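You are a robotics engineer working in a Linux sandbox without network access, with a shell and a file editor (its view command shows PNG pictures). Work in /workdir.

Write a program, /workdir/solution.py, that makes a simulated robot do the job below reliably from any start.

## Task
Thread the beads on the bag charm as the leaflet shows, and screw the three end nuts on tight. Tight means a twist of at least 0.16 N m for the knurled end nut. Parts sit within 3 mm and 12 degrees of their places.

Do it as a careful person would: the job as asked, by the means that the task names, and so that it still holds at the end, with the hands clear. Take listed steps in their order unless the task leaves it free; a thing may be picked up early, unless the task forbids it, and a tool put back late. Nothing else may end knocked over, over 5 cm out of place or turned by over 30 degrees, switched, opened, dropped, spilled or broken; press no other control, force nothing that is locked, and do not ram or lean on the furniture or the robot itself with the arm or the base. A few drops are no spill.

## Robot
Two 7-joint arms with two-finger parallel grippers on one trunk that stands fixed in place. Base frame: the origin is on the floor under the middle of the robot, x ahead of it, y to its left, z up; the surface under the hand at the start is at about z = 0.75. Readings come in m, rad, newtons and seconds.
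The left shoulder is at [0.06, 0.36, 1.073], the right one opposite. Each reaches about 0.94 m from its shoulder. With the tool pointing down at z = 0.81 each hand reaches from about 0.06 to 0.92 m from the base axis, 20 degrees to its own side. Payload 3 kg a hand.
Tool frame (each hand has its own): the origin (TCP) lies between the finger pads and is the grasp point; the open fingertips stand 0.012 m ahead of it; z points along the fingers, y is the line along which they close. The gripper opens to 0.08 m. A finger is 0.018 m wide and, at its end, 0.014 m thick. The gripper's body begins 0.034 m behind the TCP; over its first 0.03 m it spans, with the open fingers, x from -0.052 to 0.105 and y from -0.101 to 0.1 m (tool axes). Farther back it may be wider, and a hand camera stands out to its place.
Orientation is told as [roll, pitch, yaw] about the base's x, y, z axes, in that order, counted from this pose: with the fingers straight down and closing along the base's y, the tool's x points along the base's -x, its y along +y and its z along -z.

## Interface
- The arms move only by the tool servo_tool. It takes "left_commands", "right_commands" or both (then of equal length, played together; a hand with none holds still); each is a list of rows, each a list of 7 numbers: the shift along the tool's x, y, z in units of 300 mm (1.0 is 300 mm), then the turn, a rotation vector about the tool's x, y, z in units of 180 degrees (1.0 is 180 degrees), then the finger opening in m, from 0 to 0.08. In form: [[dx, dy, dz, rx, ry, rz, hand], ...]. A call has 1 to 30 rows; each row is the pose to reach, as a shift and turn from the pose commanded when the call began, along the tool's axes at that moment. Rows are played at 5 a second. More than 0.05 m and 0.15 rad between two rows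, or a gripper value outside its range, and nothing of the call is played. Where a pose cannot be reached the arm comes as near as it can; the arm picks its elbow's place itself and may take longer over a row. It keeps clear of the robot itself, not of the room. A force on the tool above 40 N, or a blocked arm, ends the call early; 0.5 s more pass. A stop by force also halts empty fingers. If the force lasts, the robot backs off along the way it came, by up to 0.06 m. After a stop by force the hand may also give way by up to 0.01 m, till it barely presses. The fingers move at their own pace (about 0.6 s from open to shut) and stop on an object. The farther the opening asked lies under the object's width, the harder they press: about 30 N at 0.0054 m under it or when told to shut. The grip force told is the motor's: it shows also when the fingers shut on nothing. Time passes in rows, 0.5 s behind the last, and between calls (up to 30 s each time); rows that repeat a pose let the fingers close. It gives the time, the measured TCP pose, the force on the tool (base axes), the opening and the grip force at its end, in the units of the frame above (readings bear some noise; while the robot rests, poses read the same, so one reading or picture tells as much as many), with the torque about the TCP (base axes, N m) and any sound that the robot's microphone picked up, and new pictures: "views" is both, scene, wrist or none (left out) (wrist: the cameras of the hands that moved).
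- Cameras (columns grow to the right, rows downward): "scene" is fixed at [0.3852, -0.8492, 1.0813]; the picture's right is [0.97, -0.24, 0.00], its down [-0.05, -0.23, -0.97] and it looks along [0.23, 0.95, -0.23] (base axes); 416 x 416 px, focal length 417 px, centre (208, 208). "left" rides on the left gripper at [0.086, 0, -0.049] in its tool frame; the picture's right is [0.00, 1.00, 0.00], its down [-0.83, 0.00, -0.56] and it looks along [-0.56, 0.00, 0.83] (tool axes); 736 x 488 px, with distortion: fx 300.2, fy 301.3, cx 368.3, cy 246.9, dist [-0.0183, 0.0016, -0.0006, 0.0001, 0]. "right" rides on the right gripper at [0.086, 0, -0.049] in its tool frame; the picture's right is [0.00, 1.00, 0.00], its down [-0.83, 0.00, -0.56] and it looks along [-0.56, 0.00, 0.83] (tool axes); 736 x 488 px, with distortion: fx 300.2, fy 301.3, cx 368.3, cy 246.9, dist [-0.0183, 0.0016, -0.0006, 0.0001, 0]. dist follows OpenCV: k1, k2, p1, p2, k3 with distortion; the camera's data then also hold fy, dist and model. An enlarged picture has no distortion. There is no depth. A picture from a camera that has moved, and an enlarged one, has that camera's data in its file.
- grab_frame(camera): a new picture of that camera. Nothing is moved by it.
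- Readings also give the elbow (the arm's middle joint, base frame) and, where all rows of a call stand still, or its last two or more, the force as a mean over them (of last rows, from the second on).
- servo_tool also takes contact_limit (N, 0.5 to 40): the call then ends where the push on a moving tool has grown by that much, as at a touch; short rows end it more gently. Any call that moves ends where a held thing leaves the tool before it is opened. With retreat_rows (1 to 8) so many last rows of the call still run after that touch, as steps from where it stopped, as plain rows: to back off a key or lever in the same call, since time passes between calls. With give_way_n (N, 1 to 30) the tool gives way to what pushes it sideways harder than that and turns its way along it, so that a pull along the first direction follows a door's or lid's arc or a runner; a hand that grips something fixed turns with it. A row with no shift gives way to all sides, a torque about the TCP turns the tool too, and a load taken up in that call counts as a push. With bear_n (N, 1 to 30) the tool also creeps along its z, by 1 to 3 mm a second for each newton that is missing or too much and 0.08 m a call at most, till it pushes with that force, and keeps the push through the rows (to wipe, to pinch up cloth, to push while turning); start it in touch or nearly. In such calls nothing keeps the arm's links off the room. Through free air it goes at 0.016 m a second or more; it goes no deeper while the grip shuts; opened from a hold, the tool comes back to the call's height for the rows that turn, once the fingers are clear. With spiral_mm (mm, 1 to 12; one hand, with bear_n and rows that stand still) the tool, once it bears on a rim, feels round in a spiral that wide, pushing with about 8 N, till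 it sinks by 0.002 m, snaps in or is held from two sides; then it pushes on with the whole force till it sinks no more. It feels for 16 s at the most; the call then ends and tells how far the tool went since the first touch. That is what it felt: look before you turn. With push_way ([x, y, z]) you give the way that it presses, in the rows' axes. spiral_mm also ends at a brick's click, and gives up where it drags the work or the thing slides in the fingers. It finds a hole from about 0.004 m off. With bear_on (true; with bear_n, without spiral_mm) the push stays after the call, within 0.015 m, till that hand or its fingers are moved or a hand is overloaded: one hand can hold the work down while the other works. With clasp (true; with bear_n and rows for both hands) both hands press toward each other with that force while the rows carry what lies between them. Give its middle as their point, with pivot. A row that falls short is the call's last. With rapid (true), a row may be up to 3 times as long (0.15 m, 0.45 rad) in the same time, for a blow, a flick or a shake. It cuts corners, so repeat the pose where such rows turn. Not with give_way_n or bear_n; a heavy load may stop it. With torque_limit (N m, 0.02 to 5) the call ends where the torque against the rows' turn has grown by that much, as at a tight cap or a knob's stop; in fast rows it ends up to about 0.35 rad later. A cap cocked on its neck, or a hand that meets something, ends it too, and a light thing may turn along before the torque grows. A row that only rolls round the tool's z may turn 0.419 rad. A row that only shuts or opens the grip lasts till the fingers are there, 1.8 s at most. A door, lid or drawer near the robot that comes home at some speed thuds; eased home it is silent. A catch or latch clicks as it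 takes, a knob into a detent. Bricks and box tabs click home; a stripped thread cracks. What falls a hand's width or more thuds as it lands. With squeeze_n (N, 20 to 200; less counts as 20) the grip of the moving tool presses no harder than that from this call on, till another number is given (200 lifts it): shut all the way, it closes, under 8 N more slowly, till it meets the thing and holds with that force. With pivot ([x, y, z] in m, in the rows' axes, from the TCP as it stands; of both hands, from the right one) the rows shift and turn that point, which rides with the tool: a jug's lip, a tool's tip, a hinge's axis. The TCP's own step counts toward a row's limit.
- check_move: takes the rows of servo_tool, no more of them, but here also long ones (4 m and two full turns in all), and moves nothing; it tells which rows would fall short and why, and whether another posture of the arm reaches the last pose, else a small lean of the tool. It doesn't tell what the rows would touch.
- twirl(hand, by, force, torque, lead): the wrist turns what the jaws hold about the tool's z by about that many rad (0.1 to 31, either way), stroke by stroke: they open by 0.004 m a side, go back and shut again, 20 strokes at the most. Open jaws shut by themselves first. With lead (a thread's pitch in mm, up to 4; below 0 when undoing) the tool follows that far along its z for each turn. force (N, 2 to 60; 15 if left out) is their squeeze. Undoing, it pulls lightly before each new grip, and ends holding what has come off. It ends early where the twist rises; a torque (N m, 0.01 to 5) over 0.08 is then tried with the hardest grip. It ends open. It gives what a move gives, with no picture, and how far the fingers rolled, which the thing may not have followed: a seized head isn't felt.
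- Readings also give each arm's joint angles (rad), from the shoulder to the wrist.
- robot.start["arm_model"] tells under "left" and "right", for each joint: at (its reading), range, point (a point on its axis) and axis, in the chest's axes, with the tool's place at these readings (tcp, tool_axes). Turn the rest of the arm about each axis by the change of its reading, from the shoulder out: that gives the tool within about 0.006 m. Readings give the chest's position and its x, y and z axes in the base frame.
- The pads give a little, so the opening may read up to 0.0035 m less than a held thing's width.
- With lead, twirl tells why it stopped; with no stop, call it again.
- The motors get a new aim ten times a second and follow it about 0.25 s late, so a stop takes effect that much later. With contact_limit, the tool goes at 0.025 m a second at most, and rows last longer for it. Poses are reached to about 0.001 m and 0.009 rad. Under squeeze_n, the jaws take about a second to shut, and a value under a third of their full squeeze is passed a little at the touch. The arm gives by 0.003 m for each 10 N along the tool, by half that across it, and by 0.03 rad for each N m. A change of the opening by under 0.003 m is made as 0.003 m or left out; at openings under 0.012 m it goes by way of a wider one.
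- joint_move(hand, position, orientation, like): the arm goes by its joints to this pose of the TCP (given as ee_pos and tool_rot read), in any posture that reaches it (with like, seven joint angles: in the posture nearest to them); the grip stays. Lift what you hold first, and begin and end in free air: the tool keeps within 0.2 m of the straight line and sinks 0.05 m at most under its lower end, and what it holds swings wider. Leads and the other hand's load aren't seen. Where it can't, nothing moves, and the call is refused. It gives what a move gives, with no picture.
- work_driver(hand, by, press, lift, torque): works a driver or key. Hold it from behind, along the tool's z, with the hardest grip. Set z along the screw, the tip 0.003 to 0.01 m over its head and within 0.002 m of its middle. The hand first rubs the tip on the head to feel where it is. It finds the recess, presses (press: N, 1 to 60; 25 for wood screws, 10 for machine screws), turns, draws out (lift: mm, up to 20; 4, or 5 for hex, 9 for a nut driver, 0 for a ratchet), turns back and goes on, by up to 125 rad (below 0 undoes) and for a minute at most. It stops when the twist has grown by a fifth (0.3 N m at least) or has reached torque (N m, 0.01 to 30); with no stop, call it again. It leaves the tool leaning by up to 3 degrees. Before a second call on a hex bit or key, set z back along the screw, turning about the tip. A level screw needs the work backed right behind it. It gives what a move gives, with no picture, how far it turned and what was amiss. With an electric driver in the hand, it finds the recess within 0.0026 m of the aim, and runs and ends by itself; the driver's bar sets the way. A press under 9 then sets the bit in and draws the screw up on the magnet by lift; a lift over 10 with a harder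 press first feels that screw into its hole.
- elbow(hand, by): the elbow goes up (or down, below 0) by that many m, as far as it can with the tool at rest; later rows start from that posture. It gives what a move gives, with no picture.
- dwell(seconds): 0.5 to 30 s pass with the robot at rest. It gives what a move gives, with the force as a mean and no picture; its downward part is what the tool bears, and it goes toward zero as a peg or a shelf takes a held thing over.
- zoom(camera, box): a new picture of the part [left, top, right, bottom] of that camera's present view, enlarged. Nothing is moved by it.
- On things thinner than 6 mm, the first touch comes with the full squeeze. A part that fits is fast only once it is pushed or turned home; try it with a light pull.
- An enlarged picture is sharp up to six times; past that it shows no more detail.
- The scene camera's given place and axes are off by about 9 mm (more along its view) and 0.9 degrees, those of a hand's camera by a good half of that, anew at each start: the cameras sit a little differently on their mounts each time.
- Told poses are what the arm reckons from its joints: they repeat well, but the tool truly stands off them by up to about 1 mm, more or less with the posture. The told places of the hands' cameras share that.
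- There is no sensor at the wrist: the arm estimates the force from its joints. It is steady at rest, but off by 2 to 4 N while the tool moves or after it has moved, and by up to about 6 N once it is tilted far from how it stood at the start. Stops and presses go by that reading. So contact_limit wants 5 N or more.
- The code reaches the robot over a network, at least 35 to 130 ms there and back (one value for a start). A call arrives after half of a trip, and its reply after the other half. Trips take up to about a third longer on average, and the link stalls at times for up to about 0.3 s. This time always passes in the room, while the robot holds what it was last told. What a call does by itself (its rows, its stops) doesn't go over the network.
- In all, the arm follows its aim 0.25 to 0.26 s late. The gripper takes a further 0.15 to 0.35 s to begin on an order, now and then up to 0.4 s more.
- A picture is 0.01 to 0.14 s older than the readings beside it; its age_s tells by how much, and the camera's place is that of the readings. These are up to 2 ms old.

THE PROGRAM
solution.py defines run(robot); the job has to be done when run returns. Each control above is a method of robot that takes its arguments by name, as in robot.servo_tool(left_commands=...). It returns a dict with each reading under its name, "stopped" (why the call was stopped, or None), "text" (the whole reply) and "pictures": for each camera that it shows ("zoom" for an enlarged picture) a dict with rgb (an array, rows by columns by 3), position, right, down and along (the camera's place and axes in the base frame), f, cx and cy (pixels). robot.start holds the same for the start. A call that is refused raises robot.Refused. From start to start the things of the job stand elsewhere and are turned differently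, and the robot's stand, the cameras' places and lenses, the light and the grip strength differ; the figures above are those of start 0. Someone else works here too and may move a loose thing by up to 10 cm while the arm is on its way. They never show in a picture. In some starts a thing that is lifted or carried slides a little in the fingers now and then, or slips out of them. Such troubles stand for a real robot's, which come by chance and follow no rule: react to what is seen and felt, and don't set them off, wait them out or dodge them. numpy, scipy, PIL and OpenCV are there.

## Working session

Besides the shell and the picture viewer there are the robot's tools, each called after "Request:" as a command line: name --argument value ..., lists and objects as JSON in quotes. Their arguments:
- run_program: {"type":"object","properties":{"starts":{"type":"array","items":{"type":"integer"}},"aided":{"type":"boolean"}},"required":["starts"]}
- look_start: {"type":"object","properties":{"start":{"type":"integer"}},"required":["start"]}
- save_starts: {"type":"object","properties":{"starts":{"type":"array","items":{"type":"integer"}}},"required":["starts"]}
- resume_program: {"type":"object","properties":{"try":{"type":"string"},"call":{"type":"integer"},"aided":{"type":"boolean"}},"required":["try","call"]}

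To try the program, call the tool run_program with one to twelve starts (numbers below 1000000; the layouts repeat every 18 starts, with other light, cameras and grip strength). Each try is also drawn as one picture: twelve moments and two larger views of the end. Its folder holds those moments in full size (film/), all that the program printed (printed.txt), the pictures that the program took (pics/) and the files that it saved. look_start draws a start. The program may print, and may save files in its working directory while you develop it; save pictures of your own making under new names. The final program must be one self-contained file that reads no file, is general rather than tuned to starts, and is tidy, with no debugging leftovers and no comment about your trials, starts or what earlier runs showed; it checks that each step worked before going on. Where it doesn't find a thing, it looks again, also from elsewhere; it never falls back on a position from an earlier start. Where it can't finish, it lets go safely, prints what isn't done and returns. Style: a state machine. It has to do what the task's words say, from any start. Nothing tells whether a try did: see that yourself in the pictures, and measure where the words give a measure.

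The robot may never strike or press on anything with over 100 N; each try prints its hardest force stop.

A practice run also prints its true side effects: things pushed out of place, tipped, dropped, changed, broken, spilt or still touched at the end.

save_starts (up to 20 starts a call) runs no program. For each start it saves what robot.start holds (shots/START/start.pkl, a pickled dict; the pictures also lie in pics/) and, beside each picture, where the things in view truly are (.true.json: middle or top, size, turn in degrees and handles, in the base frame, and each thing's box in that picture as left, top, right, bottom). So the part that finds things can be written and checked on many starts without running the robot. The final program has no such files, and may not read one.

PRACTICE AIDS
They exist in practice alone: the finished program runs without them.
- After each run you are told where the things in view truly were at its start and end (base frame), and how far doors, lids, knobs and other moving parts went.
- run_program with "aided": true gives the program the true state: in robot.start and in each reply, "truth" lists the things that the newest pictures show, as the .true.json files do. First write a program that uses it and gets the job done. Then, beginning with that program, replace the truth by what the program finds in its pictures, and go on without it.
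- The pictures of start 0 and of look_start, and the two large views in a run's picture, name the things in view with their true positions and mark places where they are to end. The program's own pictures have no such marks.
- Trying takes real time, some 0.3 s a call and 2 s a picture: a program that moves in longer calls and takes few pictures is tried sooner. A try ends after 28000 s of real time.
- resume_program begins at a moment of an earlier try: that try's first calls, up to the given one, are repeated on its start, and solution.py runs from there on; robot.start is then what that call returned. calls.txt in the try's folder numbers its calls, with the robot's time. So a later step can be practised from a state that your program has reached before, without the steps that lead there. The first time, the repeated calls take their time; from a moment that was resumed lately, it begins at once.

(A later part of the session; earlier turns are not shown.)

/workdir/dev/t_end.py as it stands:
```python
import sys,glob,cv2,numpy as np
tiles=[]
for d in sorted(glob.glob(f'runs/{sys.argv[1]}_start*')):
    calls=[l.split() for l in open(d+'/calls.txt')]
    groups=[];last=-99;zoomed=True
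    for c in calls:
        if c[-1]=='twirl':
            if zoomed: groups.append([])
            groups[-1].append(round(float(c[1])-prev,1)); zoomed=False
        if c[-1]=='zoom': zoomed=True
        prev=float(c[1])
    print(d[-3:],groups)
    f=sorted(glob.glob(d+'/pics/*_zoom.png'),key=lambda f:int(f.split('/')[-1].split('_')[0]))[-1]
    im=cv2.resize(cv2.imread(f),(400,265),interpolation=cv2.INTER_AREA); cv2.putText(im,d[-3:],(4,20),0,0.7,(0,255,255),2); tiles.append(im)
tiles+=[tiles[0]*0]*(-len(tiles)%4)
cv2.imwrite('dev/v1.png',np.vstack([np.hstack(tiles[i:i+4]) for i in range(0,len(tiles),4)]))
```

View /workdir/dev/v2.png

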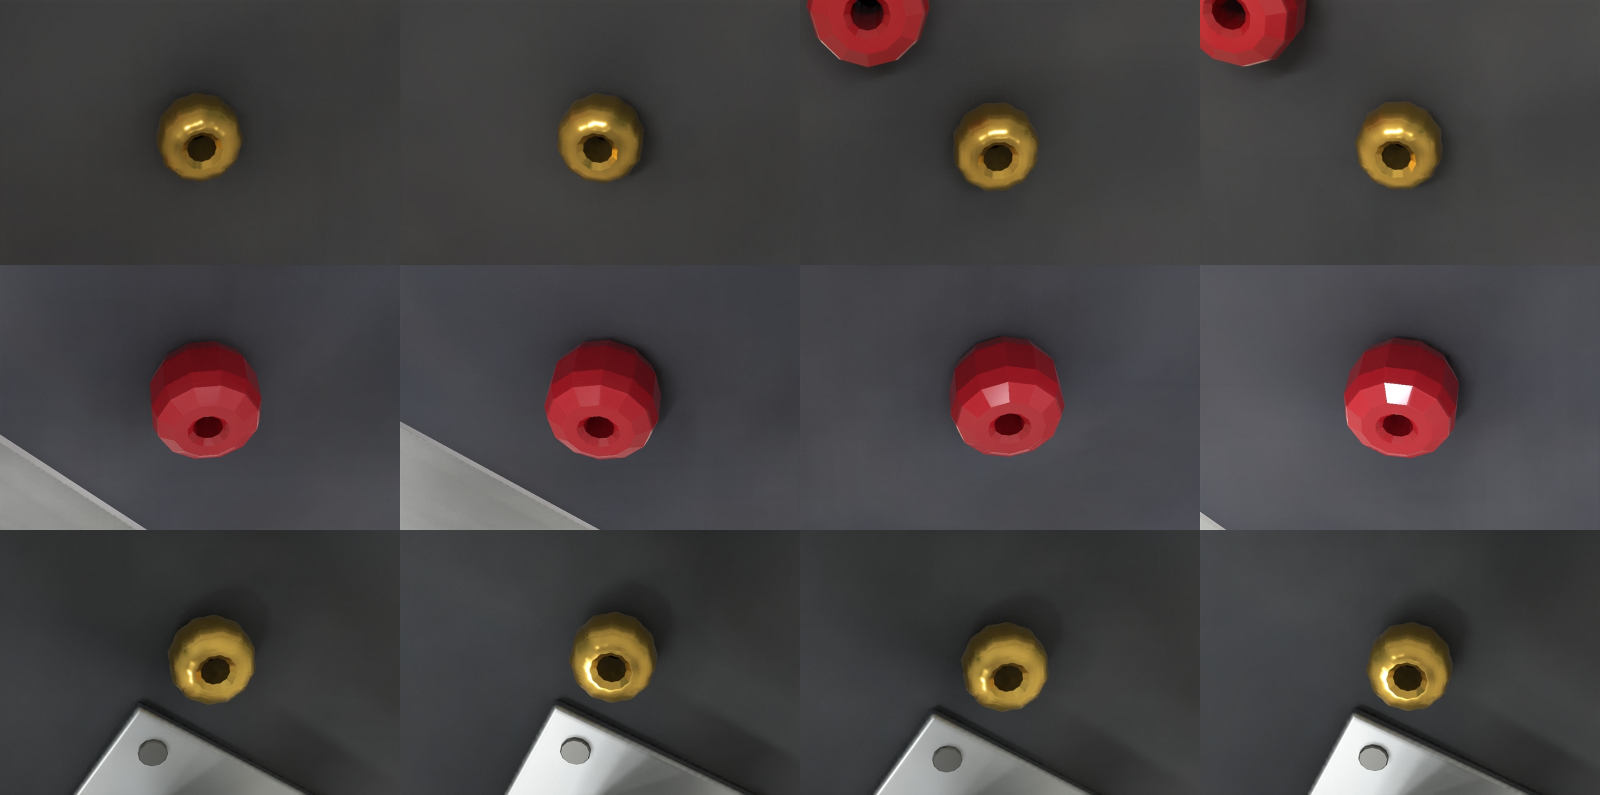

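```bash
cd /workdir; python3 - <<'EOF'
import ast,re,collections
src=open('solution.py').read(); t=ast.parse(src)
defs=set()
for n in ast.walk(t):
    if isinstance(n,(ast.FunctionDef,ast.ClassDef)): defs.add(n.name)
    if isinstance(n,ast.Name) and isinstance(n.ctx,ast.Store): defs.add(n.id)
    if isinstance(n,ast.Attribute) and isinstance(n.ctx,ast.Store): defs.add(n.attr)
used=collections.Counter([n.id for n in ast.walk(t) if isinstance(n,ast.Name) and isinstance(n.ctx,ast.Load)]+[n.attr for n in ast.walk(t) if isinstance(n,ast.Attribute) and isinstance(n.ctx,ast.Load)])
print('unused:',[d for d in defs if not used[d]])
for f in ast.walk(t):
    if isinstance(f,ast.FunctionDef):
        loads={n.id for n in ast.walk(f) if isinstance(n,ast.Name) and isinstance(n.ctx,ast.Load)}
        names={n.id for n in ast.walk(f) if isinstance(n,ast.Name) and isinstance(n.ctx,ast.Store)}|{a.arg for a in f.args.args}
        if names-loads-{'_','self'}: print(f.name,names-loads-{'_','self'})
print(re.findall(r'open\(|truth|pickle|import \w+',src), len(src.splitlines()))
EOF
grep -n "^\s*#" solution.py | grep -v "\-\-" | cut -c1-150
cat > dev/t_leaf2.py <<'EOF'
import glob,cv2,sys,numpy as np
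tiles=[]
for d in sorted(glob.glob(f'runs/{sys.argv[1]}_start*')):
    im=cv2.imread(d+'/film/00_0s.png'); tiles.append(im)
print(tiles[0].shape)
tiles=[cv2.resize(t[110:330,300:530],(400,382),interpolation=cv2.INTER_CUBIC) for t in tiles]
cv2.imwrite('dev/v1.png',np.vstack([np.hstack(tiles[i:i+4]) for i in range(0,12,4)]))
EOF
python3 dev/t_leaf2.py 025; head -20 dev/t_leaf.py
```

```text
unused: ['__init__', '_']
['import itertools', 'import namedtuple', 'import cv2', 'import numpy', 'import minimize', 'import Rotation'] 1347
19:# The leaflet's steps in their order. The pins are -1 (right), 0 (middle) and 1 (left).
28:# The work place.
35:# The nuts.
37:# Torques (N m) to tighten with, one after the other: weak fingers slip before the first ones are reached.
40:# The hands.
190:            # The flutes show where they mirror the lights overhead.
246:# How edges are read: colour weights (None for any contrast of either sign), smoothing, noise floor.
520:# Spheres (x, y, z, radius) that cover the gripper's body, its camera and the wrist, in the tool's frame.
607:        # The joints stick a little, so only a share of a small miss is put down to the aim.
646:            # A touch too light for a stop shows as a miss, and the arm is then still told the goal.
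791:            # A part that lies so close to the board shows best where its edge is.
893:            # An askew grip only serves to move a lying part to where there is room for a square one.
954:        # A part that is left lying is taken again with the hand leaning the other way.
968:    # Where the left hand stands (x, y, z, lean); the right hand mirrors it.
971:    # The same, counted from the middle of the board.
1248:        # The thread takes hold at once: from here on the hand must open before it rises.
(400, 640, 3)
from util import *
def undist(e):
    p=dict(e['pic'])
    if 'dist' in p:
        K=np.array([[p['f'],0,p['cx']-.5],[0,p['fy'],p['cy']-.5],[0,0,1]]); K2=K.copy(); K2[1,1]=p['f']
        p['rgb']=cv2.undistort(p['rgb'],K,np.array(p['dist']),None,K2)
    return dict(e,pic=p)
def placed(model,poses):
    P,T=model; c,s=np.cos(poses[:,2:]),np.sin(poses[:,2:])
    sp=lambda v: np.stack([c*v[:,0]-s*v[:,1],s*v[:,0]+c*v[:,1],np.broadcast_to(v[:,2],(len(poses),len(v)))],-1)
    return sp(P)+np.c_[poses[:,:2],np.zeros(len(poses))][:,None],sp(T)
def fit_flat(views,model,cue,poses,blurs):
    def score(poses,blur):
        P,T=placed(model,poses); return np.mean([v.support(cue,blur,P,T).mean(1) for v in views],0)
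    sc=np.concatenate([score(c,blurs[0]) for c in np.array_split(poses,len(poses)//4000+1)])
    x=poses[sc.argmax()]
    for b in blurs: x,s=climb(lambda x:score(x[None],b)[0],x,np.array([MM,MM,0.005])*b,200)
    return x,s
def board_model(a=0.127,b=0.277):
    c=[(-a,-b,0.762),(-a,b,0.762),(a,b,0.762),(a,-b,0.762)]grep: warning: stray \ before -
```

View /workdir/dev/v1.png

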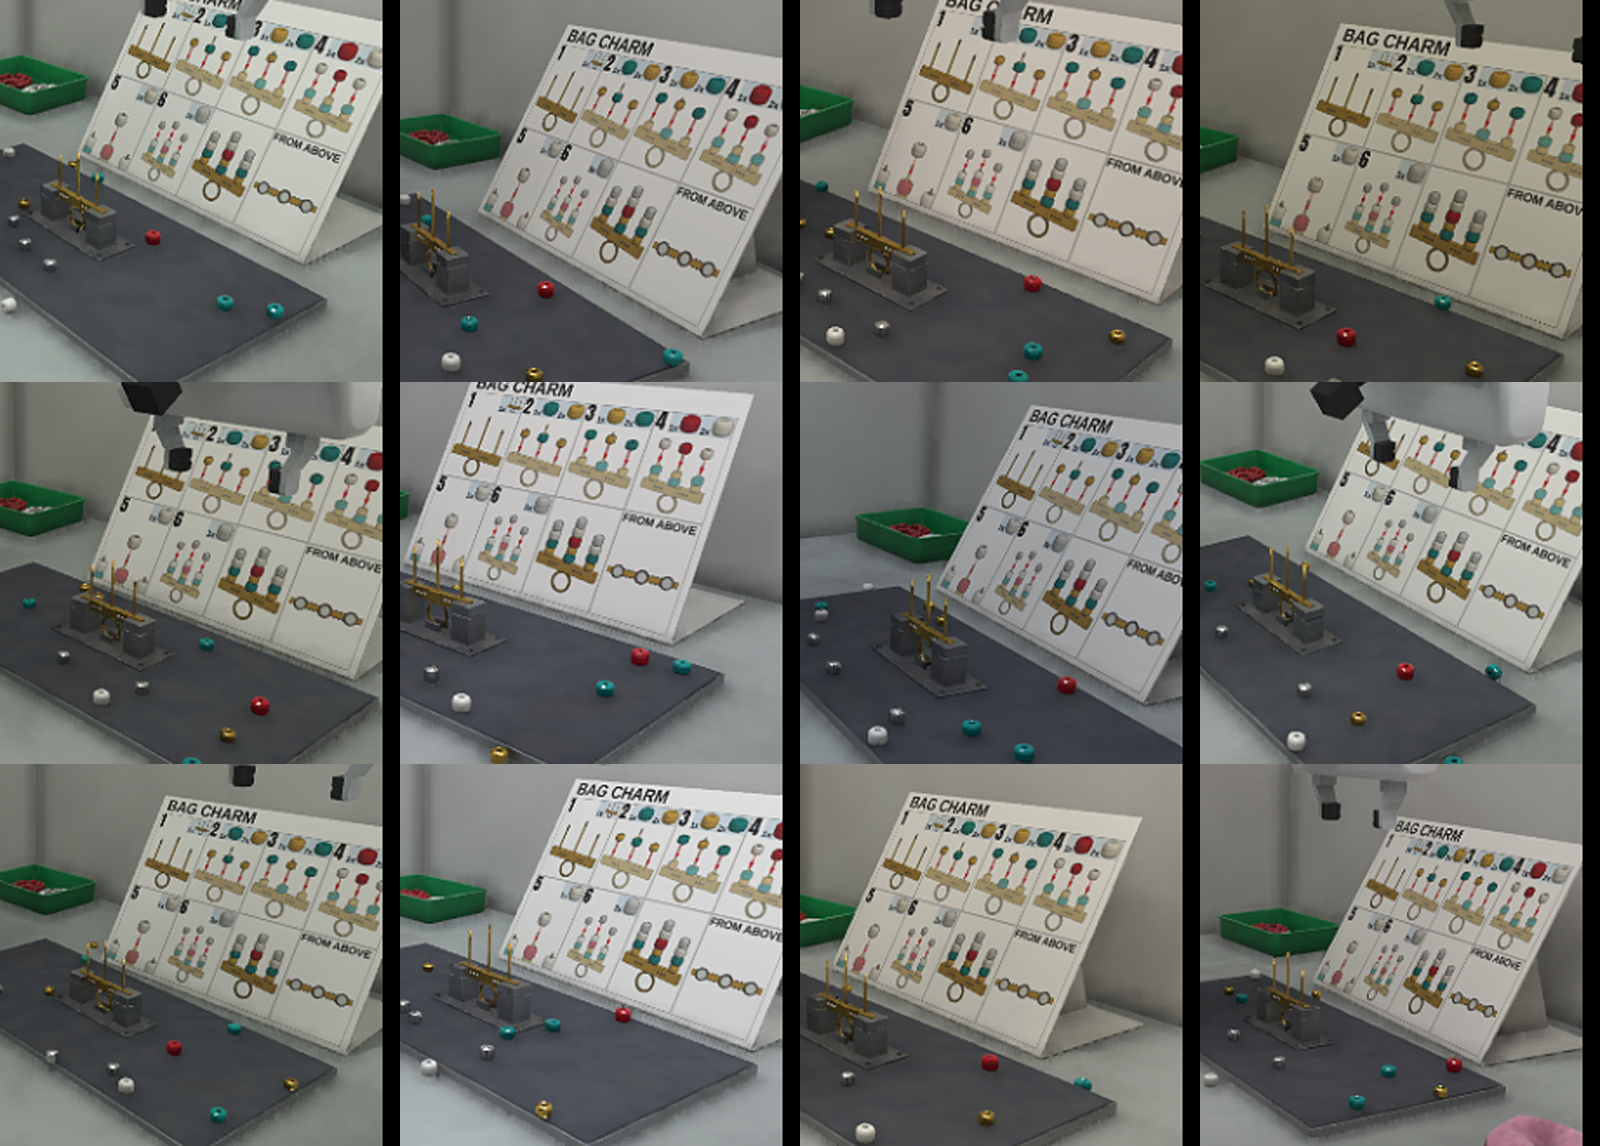

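Request:
run_program --starts '[112,113,114,115,116,117,5404,7205,9006,10807,12608,14409]'

```text
start 112: the program ran to its end; ended at 1050 s after 500 calls; force stops 0; side effects: none; picture: runs/026_start112/film.png
truly, at the start (base frame, m): barrel bead middle [0.739, 0.141, 0.767], turned -161.0 degrees; barrel bead middle [0.849, -0.177, 0.758], turned -97.0 degrees; barrel bead middle [0.605, 0.158, 0.769], turned 51.0 degrees; barrel bead middle [0.655, -0.07, 0.768], turned -90.0 degrees; barrel bead middle [0.814, 0.251, 0.767], turned -149.0 degrees; barrel bead middle [0.73, -0.121, 0.769], turned 149.0 degrees; barrel bead middle [0.655, 0.075, 0.769], turned 55.0 degrees; barrel bead middle [0.698, -0.203, 0.767], turned 16.0 degrees; barrel bead middle [0.695, 0.232, 0.768], turned 28.0 degrees; barrel bead middle [0.56, -0.138, 0.757], turned -76.0 degrees; knurled end nut middle [0.642, 0.115, 0.769], turned 158.0 degrees; knurled end nut middle [0.635, 0.019, 0.769], turned 26.0 degrees; knurled end nut middle [0.628, -0.028, 0.769], turned -141.0 degrees; pink t-shirt middle [0.675, -0.488, 0.776], its own corners (two of the hem, then the upper outer ends) [[0.62, -0.511, 0.756], [0.646, -0.464, 0.752], [0.684, -0.521, 0.751], [0.674, -0.342, 0.757]], the middle of its top edge [0.715, -0.449, 0.752], 20% lying open; charm bar middle [0.71, 0.05, 0.817], turned -90.0 degrees
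truly, at the end (base frame, m): barrel bead middle [0.71, 0.084, 0.815], turned -120.0 degrees; barrel bead middle [0.711, 0.015, 0.827], turned 20.0 degrees; barrel bead middle [0.71, 0.085, 0.84], turned 3.0 degrees; barrel bead middle [0.711, 0.05, 0.816], turned -118.0 degrees; barrel bead middle [0.71, 0.05, 0.827], turned 135.0 degrees; barrel bead middle [0.71, 0.049, 0.84], turned 113.0 degrees; barrel bead middle [0.711, 0.015, 0.84], turned 5.0 degrees; barrel bead middle [0.71, 0.015, 0.815], turned 33.0 degrees; barrel bead middle [0.71, 0.085, 0.827], turned 1.0 degrees; barrel bead middle [0.71, 0.049, 0.855], turned -68.0 degrees; knurled end nut middle [0.71, 0.085, 0.854], turned 159.0 degrees; knurled end nut middle [0.71, 0.05, 0.869], turned 132.0 degrees; knurled end nut middle [0.71, 0.015, 0.854], turned -74.0 degrees; pink t-shirt middle [0.675, -0.488, 0.776], its own corners (two of the hem, then the upper outer ends) [[0.62, -0.511, 0.756], [0.646, -0.464, 0.752], [0.684, -0.521, 0.751], [0.674, -0.342, 0.757]], the middle of its top edge [0.715, -0.449, 0.752], 20% lying open
Setback: the fingers came down on something
All beads are threaded and the end nuts are tight.

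start 113: the program ran to its end; ended at 567 s after 350 calls; force stops 0; side effects: none; picture: runs/026_start113/film.png
truly, at the start (base frame, m): barrel bead middle [0.814, 0.138, 0.767], turned 2.0 degrees; barrel bead middle [0.78, -0.094, 0.768], turned -104.0 degrees; barrel bead middle [0.651, 0.308, 0.769], turned -64.0 degrees; barrel bead middle [0.672, -0.197, 0.768], turned -1.0 degrees; barrel bead middle [0.77, 0.242, 0.767], turned 136.0 degrees; barrel bead middle [0.782, -0.138, 0.769], turned -83.0 degrees; barrel bead middle [0.721, 0.319, 0.769], turned -66.0 degrees; barrel bead middle [0.714, -0.213, 0.767], turned -41.0 degrees; barrel bead middle [0.893, 0.152, 0.756], turned -93.0 degrees; barrel bead middle [0.635, -0.075, 0.769], turned -47.0 degrees; knurled end nut middle [0.679, 0.178, 0.769], turned -40.0 degrees; knurled end nut middle [0.68, 0.05, 0.769], turned -90.0 degrees; knurled end nut middle [0.666, -0.124, 0.769], turned -168.0 degrees; charm bar middle [0.76, 0.05, 0.817], turned -90.0 degrees; charm work board middle [0.75, 0.05, 0.779], turned -90.0 degrees
truly, at the end (base frame, m): barrel bead middle [0.761, 0.015, 0.815], turned -77.0 degrees; barrel bead middle [0.76, 0.05, 0.816], turned -68.0 degrees; barrel bead middle [0.651, 0.308, 0.769], turned -64.0 degrees; barrel bead middle [0.761, 0.014, 0.827], turned 2.0 degrees; barrel bead middle [0.761, 0.085, 0.815], turned 131.0 degrees; barrel bead middle [0.782, -0.138, 0.769], turned -83.0 degrees; barrel bead middle [0.721, 0.319, 0.769], turned -66.0 degrees; barrel bead middle [0.73, 0.033, 0.77], turned 4.0 degrees; barrel bead middle [0.76, 0.085, 0.827], turned 38.0 degrees; barrel bead middle [0.635, -0.075, 0.769], turned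 -47.0 degrees; knurled end nut middle [0.679, 0.178, 0.769], turned -40.0 degrees; knurled end nut middle [0.68, 0.05, 0.769], turned -90.0 degrees; knurled end nut middle [0.666, -0.124, 0.769], turned -168.0 degrees; pink t-shirt middle [0.725, -0.488, 0.776], its own corners (two of the hem, then the upper outer ends) [[0.67, -0.511, 0.756], [0.695, -0.464, 0.752], [0.734, -0.522, 0.751], [0.723, -0.342, 0.757]], the middle of its top edge [0.764, -0.45, 0.752], 20% lying open
Setback: the right arm was stopped: stopped in row 13 (right hand): the held thing left the tool; the commanded pose is now the measured one
No gold part that can be taken was found.
Not done: gold on the middle pin, white on the right pin, white on the left pin, red on the middle pin, white on the middle pin, nut on the right pin, nut on the left pin, nut on the middle pin

start 114: the program ran to its end; ended at 1150 s after 467 calls; force stops 0; side effects: none; picture: runs/026_start114/film.png
truly, at the start (base frame, m): barrel bead middle [0.641, 0.145, 0.767], turned -176.0 degrees; barrel bead middle [0.743, -0.185, 0.768], turned -52.0 degrees; barrel bead middle [0.63, 0.295, 0.758], turned 177.0 degrees; barrel bead middle [0.605, -0.12, 0.768], turned -90.0 degrees; barrel bead middle [0.742, 0.192, 0.767], turned -135.0 degrees; barrel bead middle [0.645, -0.224, 0.769], turned 165.0 degrees; barrel bead middle [0.484, 0.151, 0.757], turned -19.0 degrees; barrel bead middle [0.585, -0.22, 0.767], turned -34.0 degrees; barrel bead middle [0.796, 0.141, 0.756], turned -90.0 degrees; barrel bead middle [0.541, -0.187, 0.769], turned -157.0 degrees; knurled end nut middle [0.599, 0.085, 0.769], turned -15.0 degrees; knurled end nut middle [0.58, 0.0, 0.769], turned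 -90.0 degrees; knurled end nut middle [0.556, -0.14, 0.769], turned -60.0 degrees; charm bar middle [0.66, 0.0, 0.817], turned -90.0 degrees; charm work board middle [0.65, 0.0, 0.779], turned -90.0 degrees; pink t-shirt middle [0.625, -0.538, 0.776], its own corners (two of the hem, then the upper outer ends) [[0.57, -0.561, 0.756], [0.596, -0.514, 0.752], [0.634, -0.571, 0.751], [0.624, -0.392, 0.757]], the middle of its top edge [0.665, -0.5, 0.752], 20% lying open
truly, at the end (base frame, m): barrel bead middle [0.661, 0.036, 0.815], turned 169.0 degrees; barrel bead middle [0.66, -0.034, 0.827], turned -50.0 degrees; barrel bead middle [0.661, 0.036, 0.84], turned 4.0 degrees; barrel bead middle [0.66, 0.0, 0.816], turned -70.0 degrees; barrel bead middle [0.661, 0.001, 0.827], turned -146.0 degrees; barrel bead middle [0.661, 0.001, 0.84], turned 168.0 degrees; barrel bead middle [0.659, -0.034, 0.84], turned -45.0 degrees; barrel bead middle [0.66, -0.034, 0.815], turned -22.0 degrees; barrel bead middle [0.661, 0.036, 0.827], turned -149.0 degrees; barrel bead middle [0.66, 0.001, 0.855], turned -162.0 degrees; knurled end nut middle [0.66, 0.036, 0.854], turned -1.0 degrees; knurled end nut middle [0.66, 0.001, 0.869], turned -120.0 degrees; knurled end nut middle [0.66, -0.034, 0.854], turned -32.0 degrees; pink t-shirt middle [0.625, -0.538, 0.776], its own corners (two of the hem, then the upper outer ends) [[0.57, -0.561, 0.756], [0.596, -0.514, 0.752], [0.634, -0.571, 0.751], [0.624, -0.392, 0.757]], the middle of its top edge [0.665, -0.5, 0.752], 20% lying open
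All beads are threaded and the end nuts are tight.

start 115: the program ran to its end; ended at 1646 s after 648 calls; force stops 0; side effects: none; picture: runs/026_start115/film.png
truly, at the start (base frame, m): barrel bead middle [0.741, 0.251, 0.767], turned 121.0 degrees; barrel bead middle [0.854, 0.002, 0.768], turned 94.0 degrees; barrel bead middle [0.606, 0.331, 0.757], turned -89.0 degrees; barrel bead middle [0.761, -0.112, 0.768], turned 133.0 degrees; barrel bead middle [0.751, 0.347, 0.767], turned -24.0 degrees; barrel bead middle [0.837, -0.037, 0.769], turned 80.0 degrees; barrel bead middle [0.703, 0.448, 0.757], turned 171.0 degrees; barrel bead middle [0.864, -0.085, 0.767], turned -81.0 degrees; barrel bead middle [0.889, 0.358, 0.756], turned -91.0 degrees; barrel bead middle [0.622, -0.053, 0.769], turned 81.0 degrees; knurled end nut middle [0.656, 0.271, 0.769], turned 38.0 degrees; knurled end nut middle [0.645, 0.145, 0.769], turned 123.0 degrees; knurled end nut middle [0.663, 0.078, 0.769], turned -136.0 degrees; charm bar middle [0.76, 0.15, 0.817], turned -90.0 degrees; charm work board middle [0.75, 0.15, 0.779], turned -90.0 degrees
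truly, at the end (base frame, m): barrel bead middle [0.76, 0.149, 0.827], turned 7.0 degrees; barrel bead middle [0.76, 0.15, 0.816], turned 68.0 degrees; barrel bead middle [0.759, 0.115, 0.84], turned -150.0 degrees; barrel bead middle [0.759, 0.115, 0.827], turned 150.0 degrees; barrel bead middle [0.76, 0.185, 0.815], turned -71.0 degrees; barrel bead middle [0.76, 0.15, 0.84], turned 72.0 degrees; barrel bead middle [0.76, 0.186, 0.84], turned 1.0 degrees; barrel bead middle [0.759, 0.116, 0.815], turned -79.0 degrees; barrel bead middle [0.76, 0.185, 0.827], turned -177.0 degrees; barrel bead middle [0.759, 0.15, 0.855], turned 133.0 degrees; knurled end nut middle [0.76, 0.185, 0.854], turned 29.0 degrees; knurled end nut middle [0.76, 0.15, 0.869], turned 92.0 degrees; knurled end nut middle [0.76, 0.115, 0.854], turned -168.0 degrees; pink t-shirt middle [0.725, -0.388, 0.776], its own corners (two of the hem, then the upper outer ends) [[0.67, -0.411, 0.756], [0.696, -0.364, 0.752], [0.734, -0.421, 0.751], [0.724, -0.242, 0.757]], the middle of its top edge [0.765, -0.349, 0.752], 20% lying open
The nut on the middle pin does not come tight.
Not done: nut on the middle pin

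start 116: the program ran to its end; ended at 839 s after 405 calls; force stops 0; side effects: none; picture: runs/026_start116/film.png
truly, at the start (base frame, m): barrel bead middle [0.802, 0.227, 0.767], turned -55.0 degrees; barrel bead middle [0.822, -0.083, 0.768], turned 104.0 degrees; barrel bead middle [0.663, 0.044, 0.769], turned -111.0 degrees; barrel bead middle [0.634, -0.242, 0.768], turned -121.0 degrees; barrel bead middle [0.785, 0.12, 0.767], turned 102.0 degrees; barrel bead middle [0.815, -0.196, 0.769], turned -127.0 degrees; barrel bead middle [0.624, 0.193, 0.769], turned -75.0 degrees; barrel bead middle [0.819, -0.253, 0.767], turned 17.0 degrees; barrel bead middle [0.698, 0.182, 0.768], turned -117.0 degrees; barrel bead middle [0.55, -0.152, 0.757], turned -51.0 degrees; knurled end nut middle [0.608, 0.116, 0.769], turned 121.0 degrees; knurled end nut middle [0.589, -0.04, 0.769], turned 143.0 degrees; knurled end nut middle [0.629, -0.191, 0.769], turned -157.0 degrees; charm bar middle [0.71, 0.0, 0.817], turned -90.0 degrees; charm work board middle [0.7, 0.0, 0.779], turned -90.0 degrees
truly, at the end (base frame, m): barrel bead middle [0.709, 0.0, 0.827], turned -72.0 degrees; barrel bead middle [0.709, 0.0, 0.816], turned 140.0 degrees; barrel bead middle [0.709, 0.0, 0.855], turned -142.0 degrees; barrel bead middle [0.71, -0.035, 0.827], turned -114.0 degrees; barrel bead middle [0.71, 0.035, 0.815], turned 66.0 degrees; barrel bead middle [0.709, 0.0, 0.84], turned -119.0 degrees; barrel bead middle [0.71, 0.035, 0.84], turned -76.0 degrees; barrel bead middle [0.71, -0.034, 0.815], turned 53.0 degrees; barrel bead middle [0.71, 0.035, 0.827], turned -117.0 degrees; barrel bead middle [0.71, -0.035, 0.84], turned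 0.0 degrees; knurled end nut middle [0.71, 0.035, 0.854], turned -175.0 degrees; knurled end nut middle [0.71, 0.0, 0.869], turned -145.0 degrees; knurled end nut middle [0.71, -0.035, 0.854], turned -77.0 degrees; pink t-shirt middle [0.675, -0.538, 0.776], its own corners (two of the hem, then the upper outer ends) [[0.62, -0.561, 0.756], [0.646, -0.514, 0.752], [0.684, -0.571, 0.751], [0.674, -0.392, 0.757]], the middle of its top edge [0.715, -0.499, 0.752], 20% lying open
All beads are threaded and the end nuts are tight.

start 117: the program ran to its end; ended at 1003 s after 493 calls; force stops 0; side effects: none; picture: runs/026_start117/film.png
truly, at the start (base frame, m): barrel bead middle [0.793, 0.246, 0.767], turned 6.0 degrees; barrel bead middle [0.871, -0.127, 0.768], turned 84.0 degrees; barrel bead middle [0.705, 0.377, 0.769], turned 114.0 degrees; barrel bead middle [0.734, -0.19, 0.756], turned 147.0 degrees; barrel bead middle [0.869, 0.316, 0.767], turned -23.0 degrees; barrel bead middle [0.87, -0.084, 0.769], turned -26.0 degrees; barrel bead middle [0.69, 0.325, 0.769], turned -173.0 degrees; barrel bead middle [0.711, -0.035, 0.767], turned 176.0 degrees; barrel bead middle [0.831, 0.308, 0.768], turned -131.0 degrees; barrel bead middle [0.599, -0.019, 0.758], turned 77.0 degrees; knurled end nut middle [0.658, 0.201, 0.769], turned -108.0 degrees; knurled end nut middle [0.68, 0.1, 0.769], turned -90.0 degrees; knurled end nut middle [0.675, 0.045, 0.769], turned -90.0 degrees; charm bar middle [0.76, 0.1, 0.817], turned -90.0 degrees; charm work board middle [0.75, 0.1, 0.779], turned -90.0 degrees; pink t-shirt middle [0.725, -0.438, 0.776], its own corners (two of the hem, then the upper outer ends) [[0.67, -0.461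, 0.756], [0.695, -0.414, 0.752], [0.734, -0.472, 0.751], [0.723, -0.292, 0.757]], the middle of its top edge [0.764, -0.4, 0.752], 20% lying open
truly, at the end (base frame, m): barrel bead middle [0.759, 0.135, 0.815], turned 1.0 degrees; barrel bead middle [0.76, 0.065, 0.827], turned 124.0 degrees; barrel bead middle [0.76, 0.135, 0.84], turned -22.0 degrees; barrel bead middle [0.76, 0.135, 0.827], turned 143.0 degrees; barrel bead middle [0.759, 0.1, 0.827], turned -22.0 degrees; barrel bead middle [0.76, 0.1, 0.84], turned 8.0 degrees; barrel bead middle [0.76, 0.066, 0.84], turned 164.0 degrees; barrel bead middle [0.759, 0.066, 0.815], turned -180.0 degrees; barrel bead middle [0.759, 0.1, 0.816], turned -151.0 degrees; barrel bead middle [0.759, 0.1, 0.855], turned 60.0 degrees; knurled end nut middle [0.76, 0.135, 0.854], turned -119.0 degrees; knurled end nut middle [0.76, 0.1, 0.869], turned -116.0 degrees; knurled end nut middle [0.76, 0.065, 0.854], turned -119.0 degrees; pink t-shirt middle [0.725, -0.438, 0.776], its own corners (two of the hem, then the upper outer ends) [[0.67, -0.461, 0.756], [0.695, -0.414, 0.752], [0.734, -0.472, 0.751], [0.723, -0.292, 0.757]], the middle of its top edge [0.764, -0.4, 0.752], 20% lying open
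Setback: the fingers came down on something
All beads are threaded and the end nuts are tight.

start 5404: the program ran to its end; ended at 951 s after 444 calls; force stops 0; side effects: none; picture: runs/026_start5404/film.png
truly, at the start (base frame, m): barrel bead middle [0.739, 0.141, 0.767], turned -161.0 degrees; barrel bead middle [0.849, -0.177, 0.758], turned -97.0 degrees; barrel bead middle [0.605, 0.158, 0.769], turned 51.0 degrees; barrel bead middle [0.655, -0.07, 0.768], turned -90.0 degrees; barrel bead middle [0.814, 0.251, 0.767], turned -149.0 degrees; barrel bead middle [0.73, -0.121, 0.769], turned 149.0 degrees; barrel bead middle [0.655, 0.075, 0.769], turned 55.0 degrees; barrel bead middle [0.698, -0.203, 0.767], turned 16.0 degrees; barrel bead middle [0.695, 0.232, 0.768], turned 28.0 degrees; barrel bead middle [0.56, -0.138, 0.757], turned -76.0 degrees; knurled end nut middle [0.642, 0.115, 0.769], turned 158.0 degrees; knurled end nut middle [0.635, 0.019, 0.769], turned 26.0 degrees; knurled end nut middle [0.628, -0.028, 0.769], turned -141.0 degrees; charm bar middle [0.71, 0.05, 0.817], turned -90.0 degrees; pink t-shirt middle [0.675, -0.488, 0.776], its own corners (two of the hem, then the upper outer ends) [[0.62, -0.511, 0.756], [0.646, -0.464, 0.752], [0.684, -0.521, 0.751], [0.674, -0.342, 0.757]], the middle of its top edge [0.715, -0.449, 0.752], 20% lying open; charm work board middle [0.7, 0.05, 0.779], turned -90.0 degrees
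truly, at the end (base frame, m): barrel bead middle [0.71, 0.084, 0.815], turned -115.0 degrees; barrel bead middle [0.71, 0.014, 0.827], turned 33.0 degrees; barrel bead middle [0.709, 0.085, 0.84], turned 38.0 degrees; barrel bead middle [0.711, 0.05, 0.816], turned -100.0 degrees; barrel bead middle [0.711, 0.05, 0.827], turned -167.0 degrees; barrel bead middle [0.71, 0.05, 0.84], turned 132.0 degrees; barrel bead middle [0.71, 0.05, 0.855], turned 11.0 degrees; barrel bead middle [0.71, 0.016, 0.815], turned 23.0 degrees; barrel bead middle [0.709, 0.085, 0.827], turned 37.0 degrees; barrel bead middle [0.71, 0.015, 0.84], turned -21.0 degrees; knurled end nut middle [0.71, 0.085, 0.854], turned 154.0 degrees; knurled end nut middle [0.71, 0.05, 0.869], turned 131.0 degrees; knurled end nut middle [0.71, 0.015, 0.854], turned -67.0 degrees; pink t-shirt middle [0.675, -0.488, 0.776], its own corners (two of the hem, then the upper outer ends) [[0.62, -0.511, 0.756], [0.646, -0.464, 0.752], [0.684, -0.521, 0.751], [0.674, -0.342, 0.757]], the middle of its top edge [0.715, -0.449, 0.752], 20% lying open
All beads are threaded and the end nuts are tight.

start 7205: the program ran to its end; ended at 958 s after 454 calls; force stops 0; side effects: none; picture: runs/026_start7205/film.png
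truly, at the start (base frame, m): barrel bead middle [0.814, 0.138, 0.767], turned 2.0 degrees; barrel bead middle [0.78, -0.094, 0.768], turned -104.0 degrees; barrel bead middle [0.651, 0.308, 0.769], turned -64.0 degrees; barrel bead middle [0.672, -0.197, 0.768], turned -1.0 degrees; barrel bead middle [0.77, 0.242, 0.767], turned 136.0 degrees; barrel bead middle [0.782, -0.138, 0.769], turned -83.0 degrees; barrel bead middle [0.721, 0.319, 0.769], turned -66.0 degrees; barrel bead middle [0.714, -0.213, 0.767], turned -41.0 degrees; barrel bead middle [0.893, 0.152, 0.756], turned -93.0 degrees; barrel bead middle [0.635, -0.075, 0.769], turned -47.0 degrees; knurled end nut middle [0.679, 0.178, 0.769], turned -40.0 degrees; knurled end nut middle [0.68, 0.05, 0.769], turned -90.0 degrees; knurled end nut middle [0.666, -0.124, 0.769], turned -168.0 degrees; charm bar middle [0.76, 0.05, 0.817], turned -90.0 degrees; charm work board middle [0.75, 0.05, 0.779], turned -90.0 degrees; pink t-shirt middle [0.725, -0.488, 0.776], its own corners (two of the hem, then the upper outer ends) [[0.67, -0.511, 0.756], [0.696, -0.464, 0.752], [0.734, -0.521, 0.751], [0.724, -0.342, 0.757]], the middle of its top edge [0.765, -0.449, 0.752], 20% lying open
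truly, at the end (base frame, m): barrel bead middle [0.76, 0.051, 0.827], turned 70.0 degrees; barrel bead middle [0.759, 0.051, 0.816], turned -44.0 degrees; barrel bead middle [0.76, 0.085, 0.84], turned -39.0 degrees; barrel bead middle [0.761, 0.016, 0.827], turned 14.0 degrees; barrel bead middle [0.76, 0.085, 0.815], turned 130.0 degrees; barrel bead middle [0.76, 0.051, 0.84], turned -12.0 degrees; barrel bead middle [0.761, 0.015, 0.84], turned -70.0 degrees; barrel bead middle [0.76, 0.016, 0.815], turned -35.0 degrees; barrel bead middle [0.76, 0.085, 0.827], turned 36.0 degrees; barrel bead middle [0.76, 0.051, 0.855], turned -45.0 degrees; knurled end nut middle [0.76, 0.085, 0.854], turned -45.0 degrees; knurled end nut middle [0.76, 0.05, 0.869], turned -126.0 degrees; knurled end nut middle [0.76, 0.015, 0.854], turned -82.0 degrees; pink t-shirt middle [0.725, -0.488, 0.776], its own corners (two of the hem, then the upper outer ends) [[0.67, -0.511, 0.756], [0.696, -0.464, 0.752], [0.734, -0.521, 0.751], [0.724, -0.342, 0.757]], the middle of its top edge [0.765, -0.449, 0.752], 20% lying open
All beads are threaded and the end nuts are tight.

start 9006: the program ran to its end; ended at 924 s after 460 calls; force stops 0; side effects: none; picture: runs/026_start9006/film.png
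truly, at the start (base frame, m): barrel bead middle [0.641, 0.145, 0.767], turned -176.0 degrees; barrel bead middle [0.743, -0.185, 0.768], turned -52.0 degrees; barrel bead middle [0.63, 0.295, 0.758], turned 177.0 degrees; barrel bead middle [0.605, -0.12, 0.768], turned -90.0 degrees; barrel bead middle [0.742, 0.192, 0.767], turned -135.0 degrees; barrel bead middle [0.645, -0.224, 0.769], turned 165.0 degrees; barrel bead middle [0.484, 0.151, 0.757], turned -19.0 degrees; barrel bead middle [0.585, -0.22, 0.767], turned -34.0 degrees; barrel bead middle [0.796, 0.141, 0.756], turned -90.0 degrees; barrel bead middle [0.541, -0.187, 0.769], turned -157.0 degrees; knurled end nut middle [0.599, 0.085, 0.769], turned -15.0 degrees; knurled end nut middle [0.58, 0.0, 0.769], turned -90.0 degrees; knurled end nut middle [0.556, -0.14, 0.769], turned -60.0 degrees; charm bar middle [0.66, 0.0, 0.817], turned -90.0 degrees; charm work board middle [0.65, 0.0, 0.779], turned -90.0 degrees; pink t-shirt middle [0.625, -0.538, 0.776], its own corners (two of the hem, then the upper outer ends) [[0.57, -0.561, 0.756], [0.596, -0.514, 0.752], [0.634, -0.571, 0.751], [0.624, -0.392, 0.757]], the middle of its top edge [0.665, -0.5, 0.752], 20% lying open
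truly, at the end (base frame, m): barrel bead middle [0.661, 0.035, 0.815], turned 172.0 degrees; barrel bead middle [0.659, -0.035, 0.827], turned -56.0 degrees; barrel bead middle [0.66, 0.0, 0.855], turned -8.0 degrees; barrel bead middle [0.66, 0.0, 0.816], turned -138.0 degrees; barrel bead middle [0.66, 0.0, 0.827], turned -159.0 degrees; barrel bead middle [0.66, -0.001, 0.84], turned 165.0 degrees; barrel bead middle [0.66, 0.034, 0.84], turned -55.0 degrees; barrel bead middle [0.66, -0.035, 0.815], turned -8.0 degrees; barrel bead middle [0.66, 0.034, 0.827], turned -154.0 degrees; barrel bead middle [0.659, -0.036, 0.84], turned -152.0 degrees; knurled end nut middle [0.66, 0.035, 0.854], turned -11.0 degrees; knurled end nut middle [0.66, 0.0, 0.869], turned -116.0 degrees; knurled end nut middle [0.66, -0.035, 0.854], turned -32.0 degrees; pink t-shirt middle [0.625, -0.538, 0.776], its own corners (two of the hem, then the upper outer ends) [[0.57, -0.561, 0.756], [0.596, -0.514, 0.752], [0.634, -0.571, 0.751], [0.624, -0.392, 0.757]], the middle of its top edge [0.665, -0.5, 0.752], 20% lying open
Setback: the fingers came down on something
Setback: the white part has slid in the fingers
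All beads are threaded and the end nuts are tight.

start 10807: the program ran to its end; ended at 1423 s after 711 calls; force stops 0; side effects: none; picture: runs/026_start10807/film.png
truly, at the start (base frame, m): barrel bead middle [0.741, 0.251, 0.767], turned 121.0 degrees; barrel bead middle [0.854, 0.002, 0.768], turned 94.0 degrees; barrel bead middle [0.606, 0.331, 0.757], turned -89.0 degrees; barrel bead middle [0.761, -0.112, 0.768], turned 133.0 degrees; barrel bead middle [0.751, 0.347, 0.767], turned -24.0 degrees; barrel bead middle [0.837, -0.037, 0.769], turned 80.0 degrees; barrel bead middle [0.703, 0.448, 0.757], turned 171.0 degrees; barrel bead middle [0.864, -0.085, 0.767], turned -82.0 degrees; barrel bead middle [0.889, 0.358, 0.756], turned -91.0 degrees; barrel bead middle [0.622, -0.053, 0.769], turned 81.0 degrees; knurled end nut middle [0.656, 0.271, 0.769], turned 38.0 degrees; knurled end nut middle [0.645, 0.145, 0.769], turned 122.0 degrees; knurled end nut middle [0.663, 0.078, 0.769], turned -137.0 degrees; pink t-shirt middle [0.725, -0.388, 0.776], its own corners (two of the hem, then the upper outer ends) [[0.67, -0.411, 0.756], [0.695, -0.364, 0.752], [0.734, -0.422, 0.751], [0.723, -0.242, 0.757]], the middle of its top edge [0.764, -0.35, 0.752], 20% lying open; charm bar middle [0.76, 0.15, 0.817], turned -90.0 degrees; charm work board middle [0.75, 0.15, 0.779], turned -90.0 degrees
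truly, at the end (base frame, m): barrel bead middle [0.759, 0.15, 0.827], turned -23.0 degrees; barrel bead middle [0.759, 0.15, 0.816], turned -117.0 degrees; barrel bead middle [0.759, 0.115, 0.84], turned -143.0 degrees; barrel bead middle [0.759, 0.115, 0.827], turned 142.0 degrees; barrel bead middle [0.761, 0.185, 0.815], turned -48.0 degrees; barrel bead middle [0.759, 0.15, 0.84], turned 63.0 degrees; barrel bead middle [0.76, 0.185, 0.84], turned 21.0 degrees; barrel bead middle [0.759, 0.114, 0.815], turned -78.0 degrees; barrel bead middle [0.76, 0.185, 0.827], turned -147.0 degrees; barrel bead middle [0.76, 0.15, 0.855], turned 68.0 degrees; knurled end nut middle [0.76, 0.185, 0.854], turned 20.0 degrees; knurled end nut middle [0.76, 0.15, 0.869], turned 117.0 degrees; knurled end nut middle [0.76, 0.115, 0.854], turned -169.0 degrees; pink t-shirt middle [0.725, -0.388, 0.776], its own corners (two of the hem, then the upper outer ends) [[0.67, -0.411, 0.756], [0.695, -0.364, 0.752], [0.734, -0.422, 0.751], [0.723, -0.242, 0.757]], the middle of its top edge [0.764, -0.35, 0.752], 20% lying open
Setback: the nut part has slid in the fingers
Setback: the nut part has slid in the fingers
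Setback: the nut part has slid in the fingers
Setback: the nut part has slid in the fingers
Setback: the nut part has slid in the fingers
Setback: the nut part has slid in the fingers
All beads are threaded and the end nuts are tight.

start 12608: the program ran to its end; ended at 829 s after 400 calls; force stops 0; side effects: none; picture: runs/026_start12608/film.png
truly, at the start (base frame, m): barrel bead middle [0.802, 0.227, 0.767], turned -55.0 degrees; barrel bead middle [0.822, -0.083, 0.768], turned 104.0 degrees; barrel bead middle [0.663, 0.044, 0.769], turned -111.0 degrees; barrel bead middle [0.634, -0.242, 0.768], turned -121.0 degrees; barrel bead middle [0.785, 0.12, 0.767], turned 102.0 degrees; barrel bead middle [0.815, -0.196, 0.769], turned -127.0 degrees; barrel bead middle [0.624, 0.193, 0.769], turned -75.0 degrees; barrel bead middle [0.819, -0.253, 0.767], turned 17.0 degrees; barrel bead middle [0.698, 0.182, 0.768], turned -117.0 degrees; barrel bead middle [0.55, -0.152, 0.757], turned -51.0 degrees; knurled end nut middle [0.608, 0.116, 0.769], turned 121.0 degrees; knurled end nut middle [0.589, -0.04, 0.769], turned 143.0 degrees; knurled end nut middle [0.629, -0.191, 0.769], turned -157.0 degrees; charm bar middle [0.71, 0.0, 0.817], turned -90.0 degrees; charm work board middle [0.7, 0.0, 0.779], turned -90.0 degrees; pink t-shirt middle [0.675, -0.538, 0.776], its own corners (two of the hem, then the upper outer ends) [[0.62, -0.561, 0.756], [0.646, -0.514, 0.752], [0.684, -0.571, 0.751], [0.674, -0.392, 0.757]], the middle of its top edge [0.715, -0.499, 0.752], 20% lying open
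truly, at the end (base frame, m): barrel bead middle [0.71, 0.001, 0.827], turned -76.0 degrees; barrel bead middle [0.709, 0.001, 0.816], turned 140.0 degrees; barrel bead middle [0.711, 0.001, 0.855], turned -154.0 degrees; barrel bead middle [0.71, -0.034, 0.827], turned -115.0 degrees; barrel bead middle [0.71, 0.035, 0.815], turned 70.0 degrees; barrel bead middle [0.711, 0.001, 0.84], turned -139.0 degrees; barrel bead middle [0.71, 0.035, 0.84], turned -84.0 degrees; barrel bead middle [0.71, -0.035, 0.815], turned 36.0 degrees; barrel bead middle [0.71, 0.035, 0.827], turned -103.0 degrees; barrel bead middle [0.71, -0.034, 0.84], turned 7.0 degrees; knurled end nut middle [0.71, 0.036, 0.854], turned -173.0 degrees; knurled end nut middle [0.71, 0.001, 0.869], turned -141.0 degrees; knurled end nut middle [0.71, -0.034, 0.854], turned -68.0 degrees; pink t-shirt middle [0.675, -0.538, 0.776], its own corners (two of the hem, then the upper outer ends) [[0.62, -0.561, 0.756], [0.646, -0.514, 0.752], [0.684, -0.571, 0.751], [0.674, -0.392, 0.757]], the middle of its top edge [0.715, -0.499, 0.752], 20% lying open
All beads are threaded and the end nuts are tight.

start 14409: the program ran to its end; ended at 1051 s after 520 calls; force stops 0; side effects: none; picture: runs/026_start14409/film.png
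truly, at the start (base frame, m): barrel bead middle [0.793, 0.246, 0.767], turned 6.0 degrees; barrel bead middle [0.871, -0.127, 0.768], turned 84.0 degrees; barrel bead middle [0.705, 0.377, 0.769], turned 114.0 degrees; barrel bead middle [0.734, -0.19, 0.756], turned 147.0 degrees; barrel bead middle [0.869, 0.316, 0.767], turned -23.0 degrees; barrel bead middle [0.87, -0.084, 0.769], turned -26.0 degrees; barrel bead middle [0.69, 0.325, 0.769], turned -173.0 degrees; barrel bead middle [0.711, -0.035, 0.767], turned 176.0 degrees; barrel bead middle [0.831, 0.308, 0.768], turned -131.0 degrees; barrel bead middle [0.599, -0.019, 0.758], turned 77.0 degrees; knurled end nut middle [0.658, 0.201, 0.769], turned -108.0 degrees; knurled end nut middle [0.68, 0.1, 0.769], turned -90.0 degrees; knurled end nut middle [0.675, 0.045, 0.769], turned -90.0 degrees; charm bar middle [0.76, 0.1, 0.817], turned -90.0 degrees; charm work board middle [0.75, 0.1, 0.779], turned -90.0 degrees
truly, at the end (base frame, m): barrel bead middle [0.761, 0.136, 0.815], turned 18.0 degrees; barrel bead middle [0.761, 0.066, 0.827], turned 107.0 degrees; barrel bead middle [0.761, 0.135, 0.84], turned -51.0 degrees; barrel bead middle [0.761, 0.136, 0.827], turned 144.0 degrees; barrel bead middle [0.759, 0.101, 0.827], turned -79.0 degrees; barrel bead middle [0.76, 0.101, 0.84], turned -22.0 degrees; barrel bead middle [0.76, 0.066, 0.84], turned 156.0 degrees; barrel bead middle [0.76, 0.066, 0.815], turned -155.0 degrees; barrel bead middle [0.759, 0.101, 0.816], turned -160.0 degrees; barrel bead middle [0.76, 0.101, 0.855], turned 13.0 degrees; knurled end nut middle [0.76, 0.135, 0.854], turned -115.0 degrees; knurled end nut middle [0.76, 0.1, 0.869], turned -119.0 degrees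; knurled end nut middle [0.76, 0.065, 0.854], turned -126.0 degrees; pink t-shirt middle [0.725, -0.438, 0.776], its own corners (two of the hem, then the upper outer ends) [[0.67, -0.461, 0.756], [0.695, -0.414, 0.752], [0.734, -0.472, 0.751], [0.723, -0.292, 0.757]], the middle of its top edge [0.764, -0.4, 0.752], 20% lying open
Setback: the fingers did not close on the gold part
All beads are threaded and the end nuts are tight.
```

```bash
cd /workdir; python3 dev/t_end.py 026; grep -n twirl runs/026_start115/calls.txt | tail -14 | cut -d: -f2 | tr '\n' ';'; cat > solution.py <<'EOF'
import numpy as np
def run(robot):
    s=robot.start
    hand=min(('left','right'),key=lambda h:s[h+'_ee_pos'][2]); print(hand,s[hand+'_ee_pos'],s[hand+'_tool_rot'],s[hand+'_finger_gap'])
    def go(rows,**kw):
        return robot.servo_tool(**{hand+'_commands':[[0,0,dz/0.3,0,0,a/np.pi,g] for dz,a,g in rows]},**kw)
    def tq(r): return r[hand+'_ft_torque'][2]
    out=open('sweep.txt','w')
    for dz in (0,0.002,-0.005):
        r=go([(dz,0,0.022)]*3,squeeze_n=200); base=tq(r)
        r=go([(0,0,0.0)]); r=go([(0,0,0.0)]*2); line=['z %.4f base %.3f grip %.1f:'%(r[hand+'_ee_pos'][2],base,r[hand+'_grip_force'])]
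        for k in range(24):
            r=go([(0,0.04,0.0)]*3); line.append('%.0f/%.1f'%(1000*tq(r),1000*r[hand+'_finger_gap']))
        r=go([(0,0,0.022)]); r=go([(0,0,0.022)]*2); line.append('open %.0f'%(1000*tq(r)))
        print(*line); print(*line,file=out)
        go([(0,-0.32*k,0.022) for k in (1,2,3)])
EOF
```

```text
807 [[17.4, 12.6], [8.4, 16.5, 15.1], [17.2, 16.3]]
112 [[8.4, 8.4, 16.8, 12.4], [16.5], [16.3, 13.1]]
113 []
114 [[8.4, 16.6, 15.9, 12.5], [16.6, 16.7, 13.0], [8.1, 8.4, 8.4, 7.8, 16.5, 12.5]]
115 [[8.4, 8.4, 8.0, 7.9, 7.8, 16.5, 12.6], [8.4, 8.5, 16.3], [8.4, 8.4, 8.4, 8.4, 8.3, 8.4, 7.8, 7.9, 16.5, 16.7, 16.8, 16.5]]
116 [[12.4], [12.6], [13.6]]
117 [[14.7], [16.2, 12.4], [15.2]]
608 [[12.5], [12.7], [12.9]]
409 [[12.6], [14.6], [12.8]]
404 [[16.5], [14.7], [13.3]]
205 [[12.7], [12.8], [12.5]]
006 [[12.8], [13.8], [12.5]]
509 1091.3 s twirl;516 1129.3 s twirl;562 1268.6 s twirl;569 1297.8 s twirl;576 1327.1 s twirl;583 1356.1 s twirl;590 1385.0 s twirl;597 1413.8 s twirl;604 1443.0 s twirl;611 1471.1 s twirl;618 1508.9 s twirl;625 1546.4 s twirl;632 1583.9 s twirl;639 1621.1 s twirl;
```

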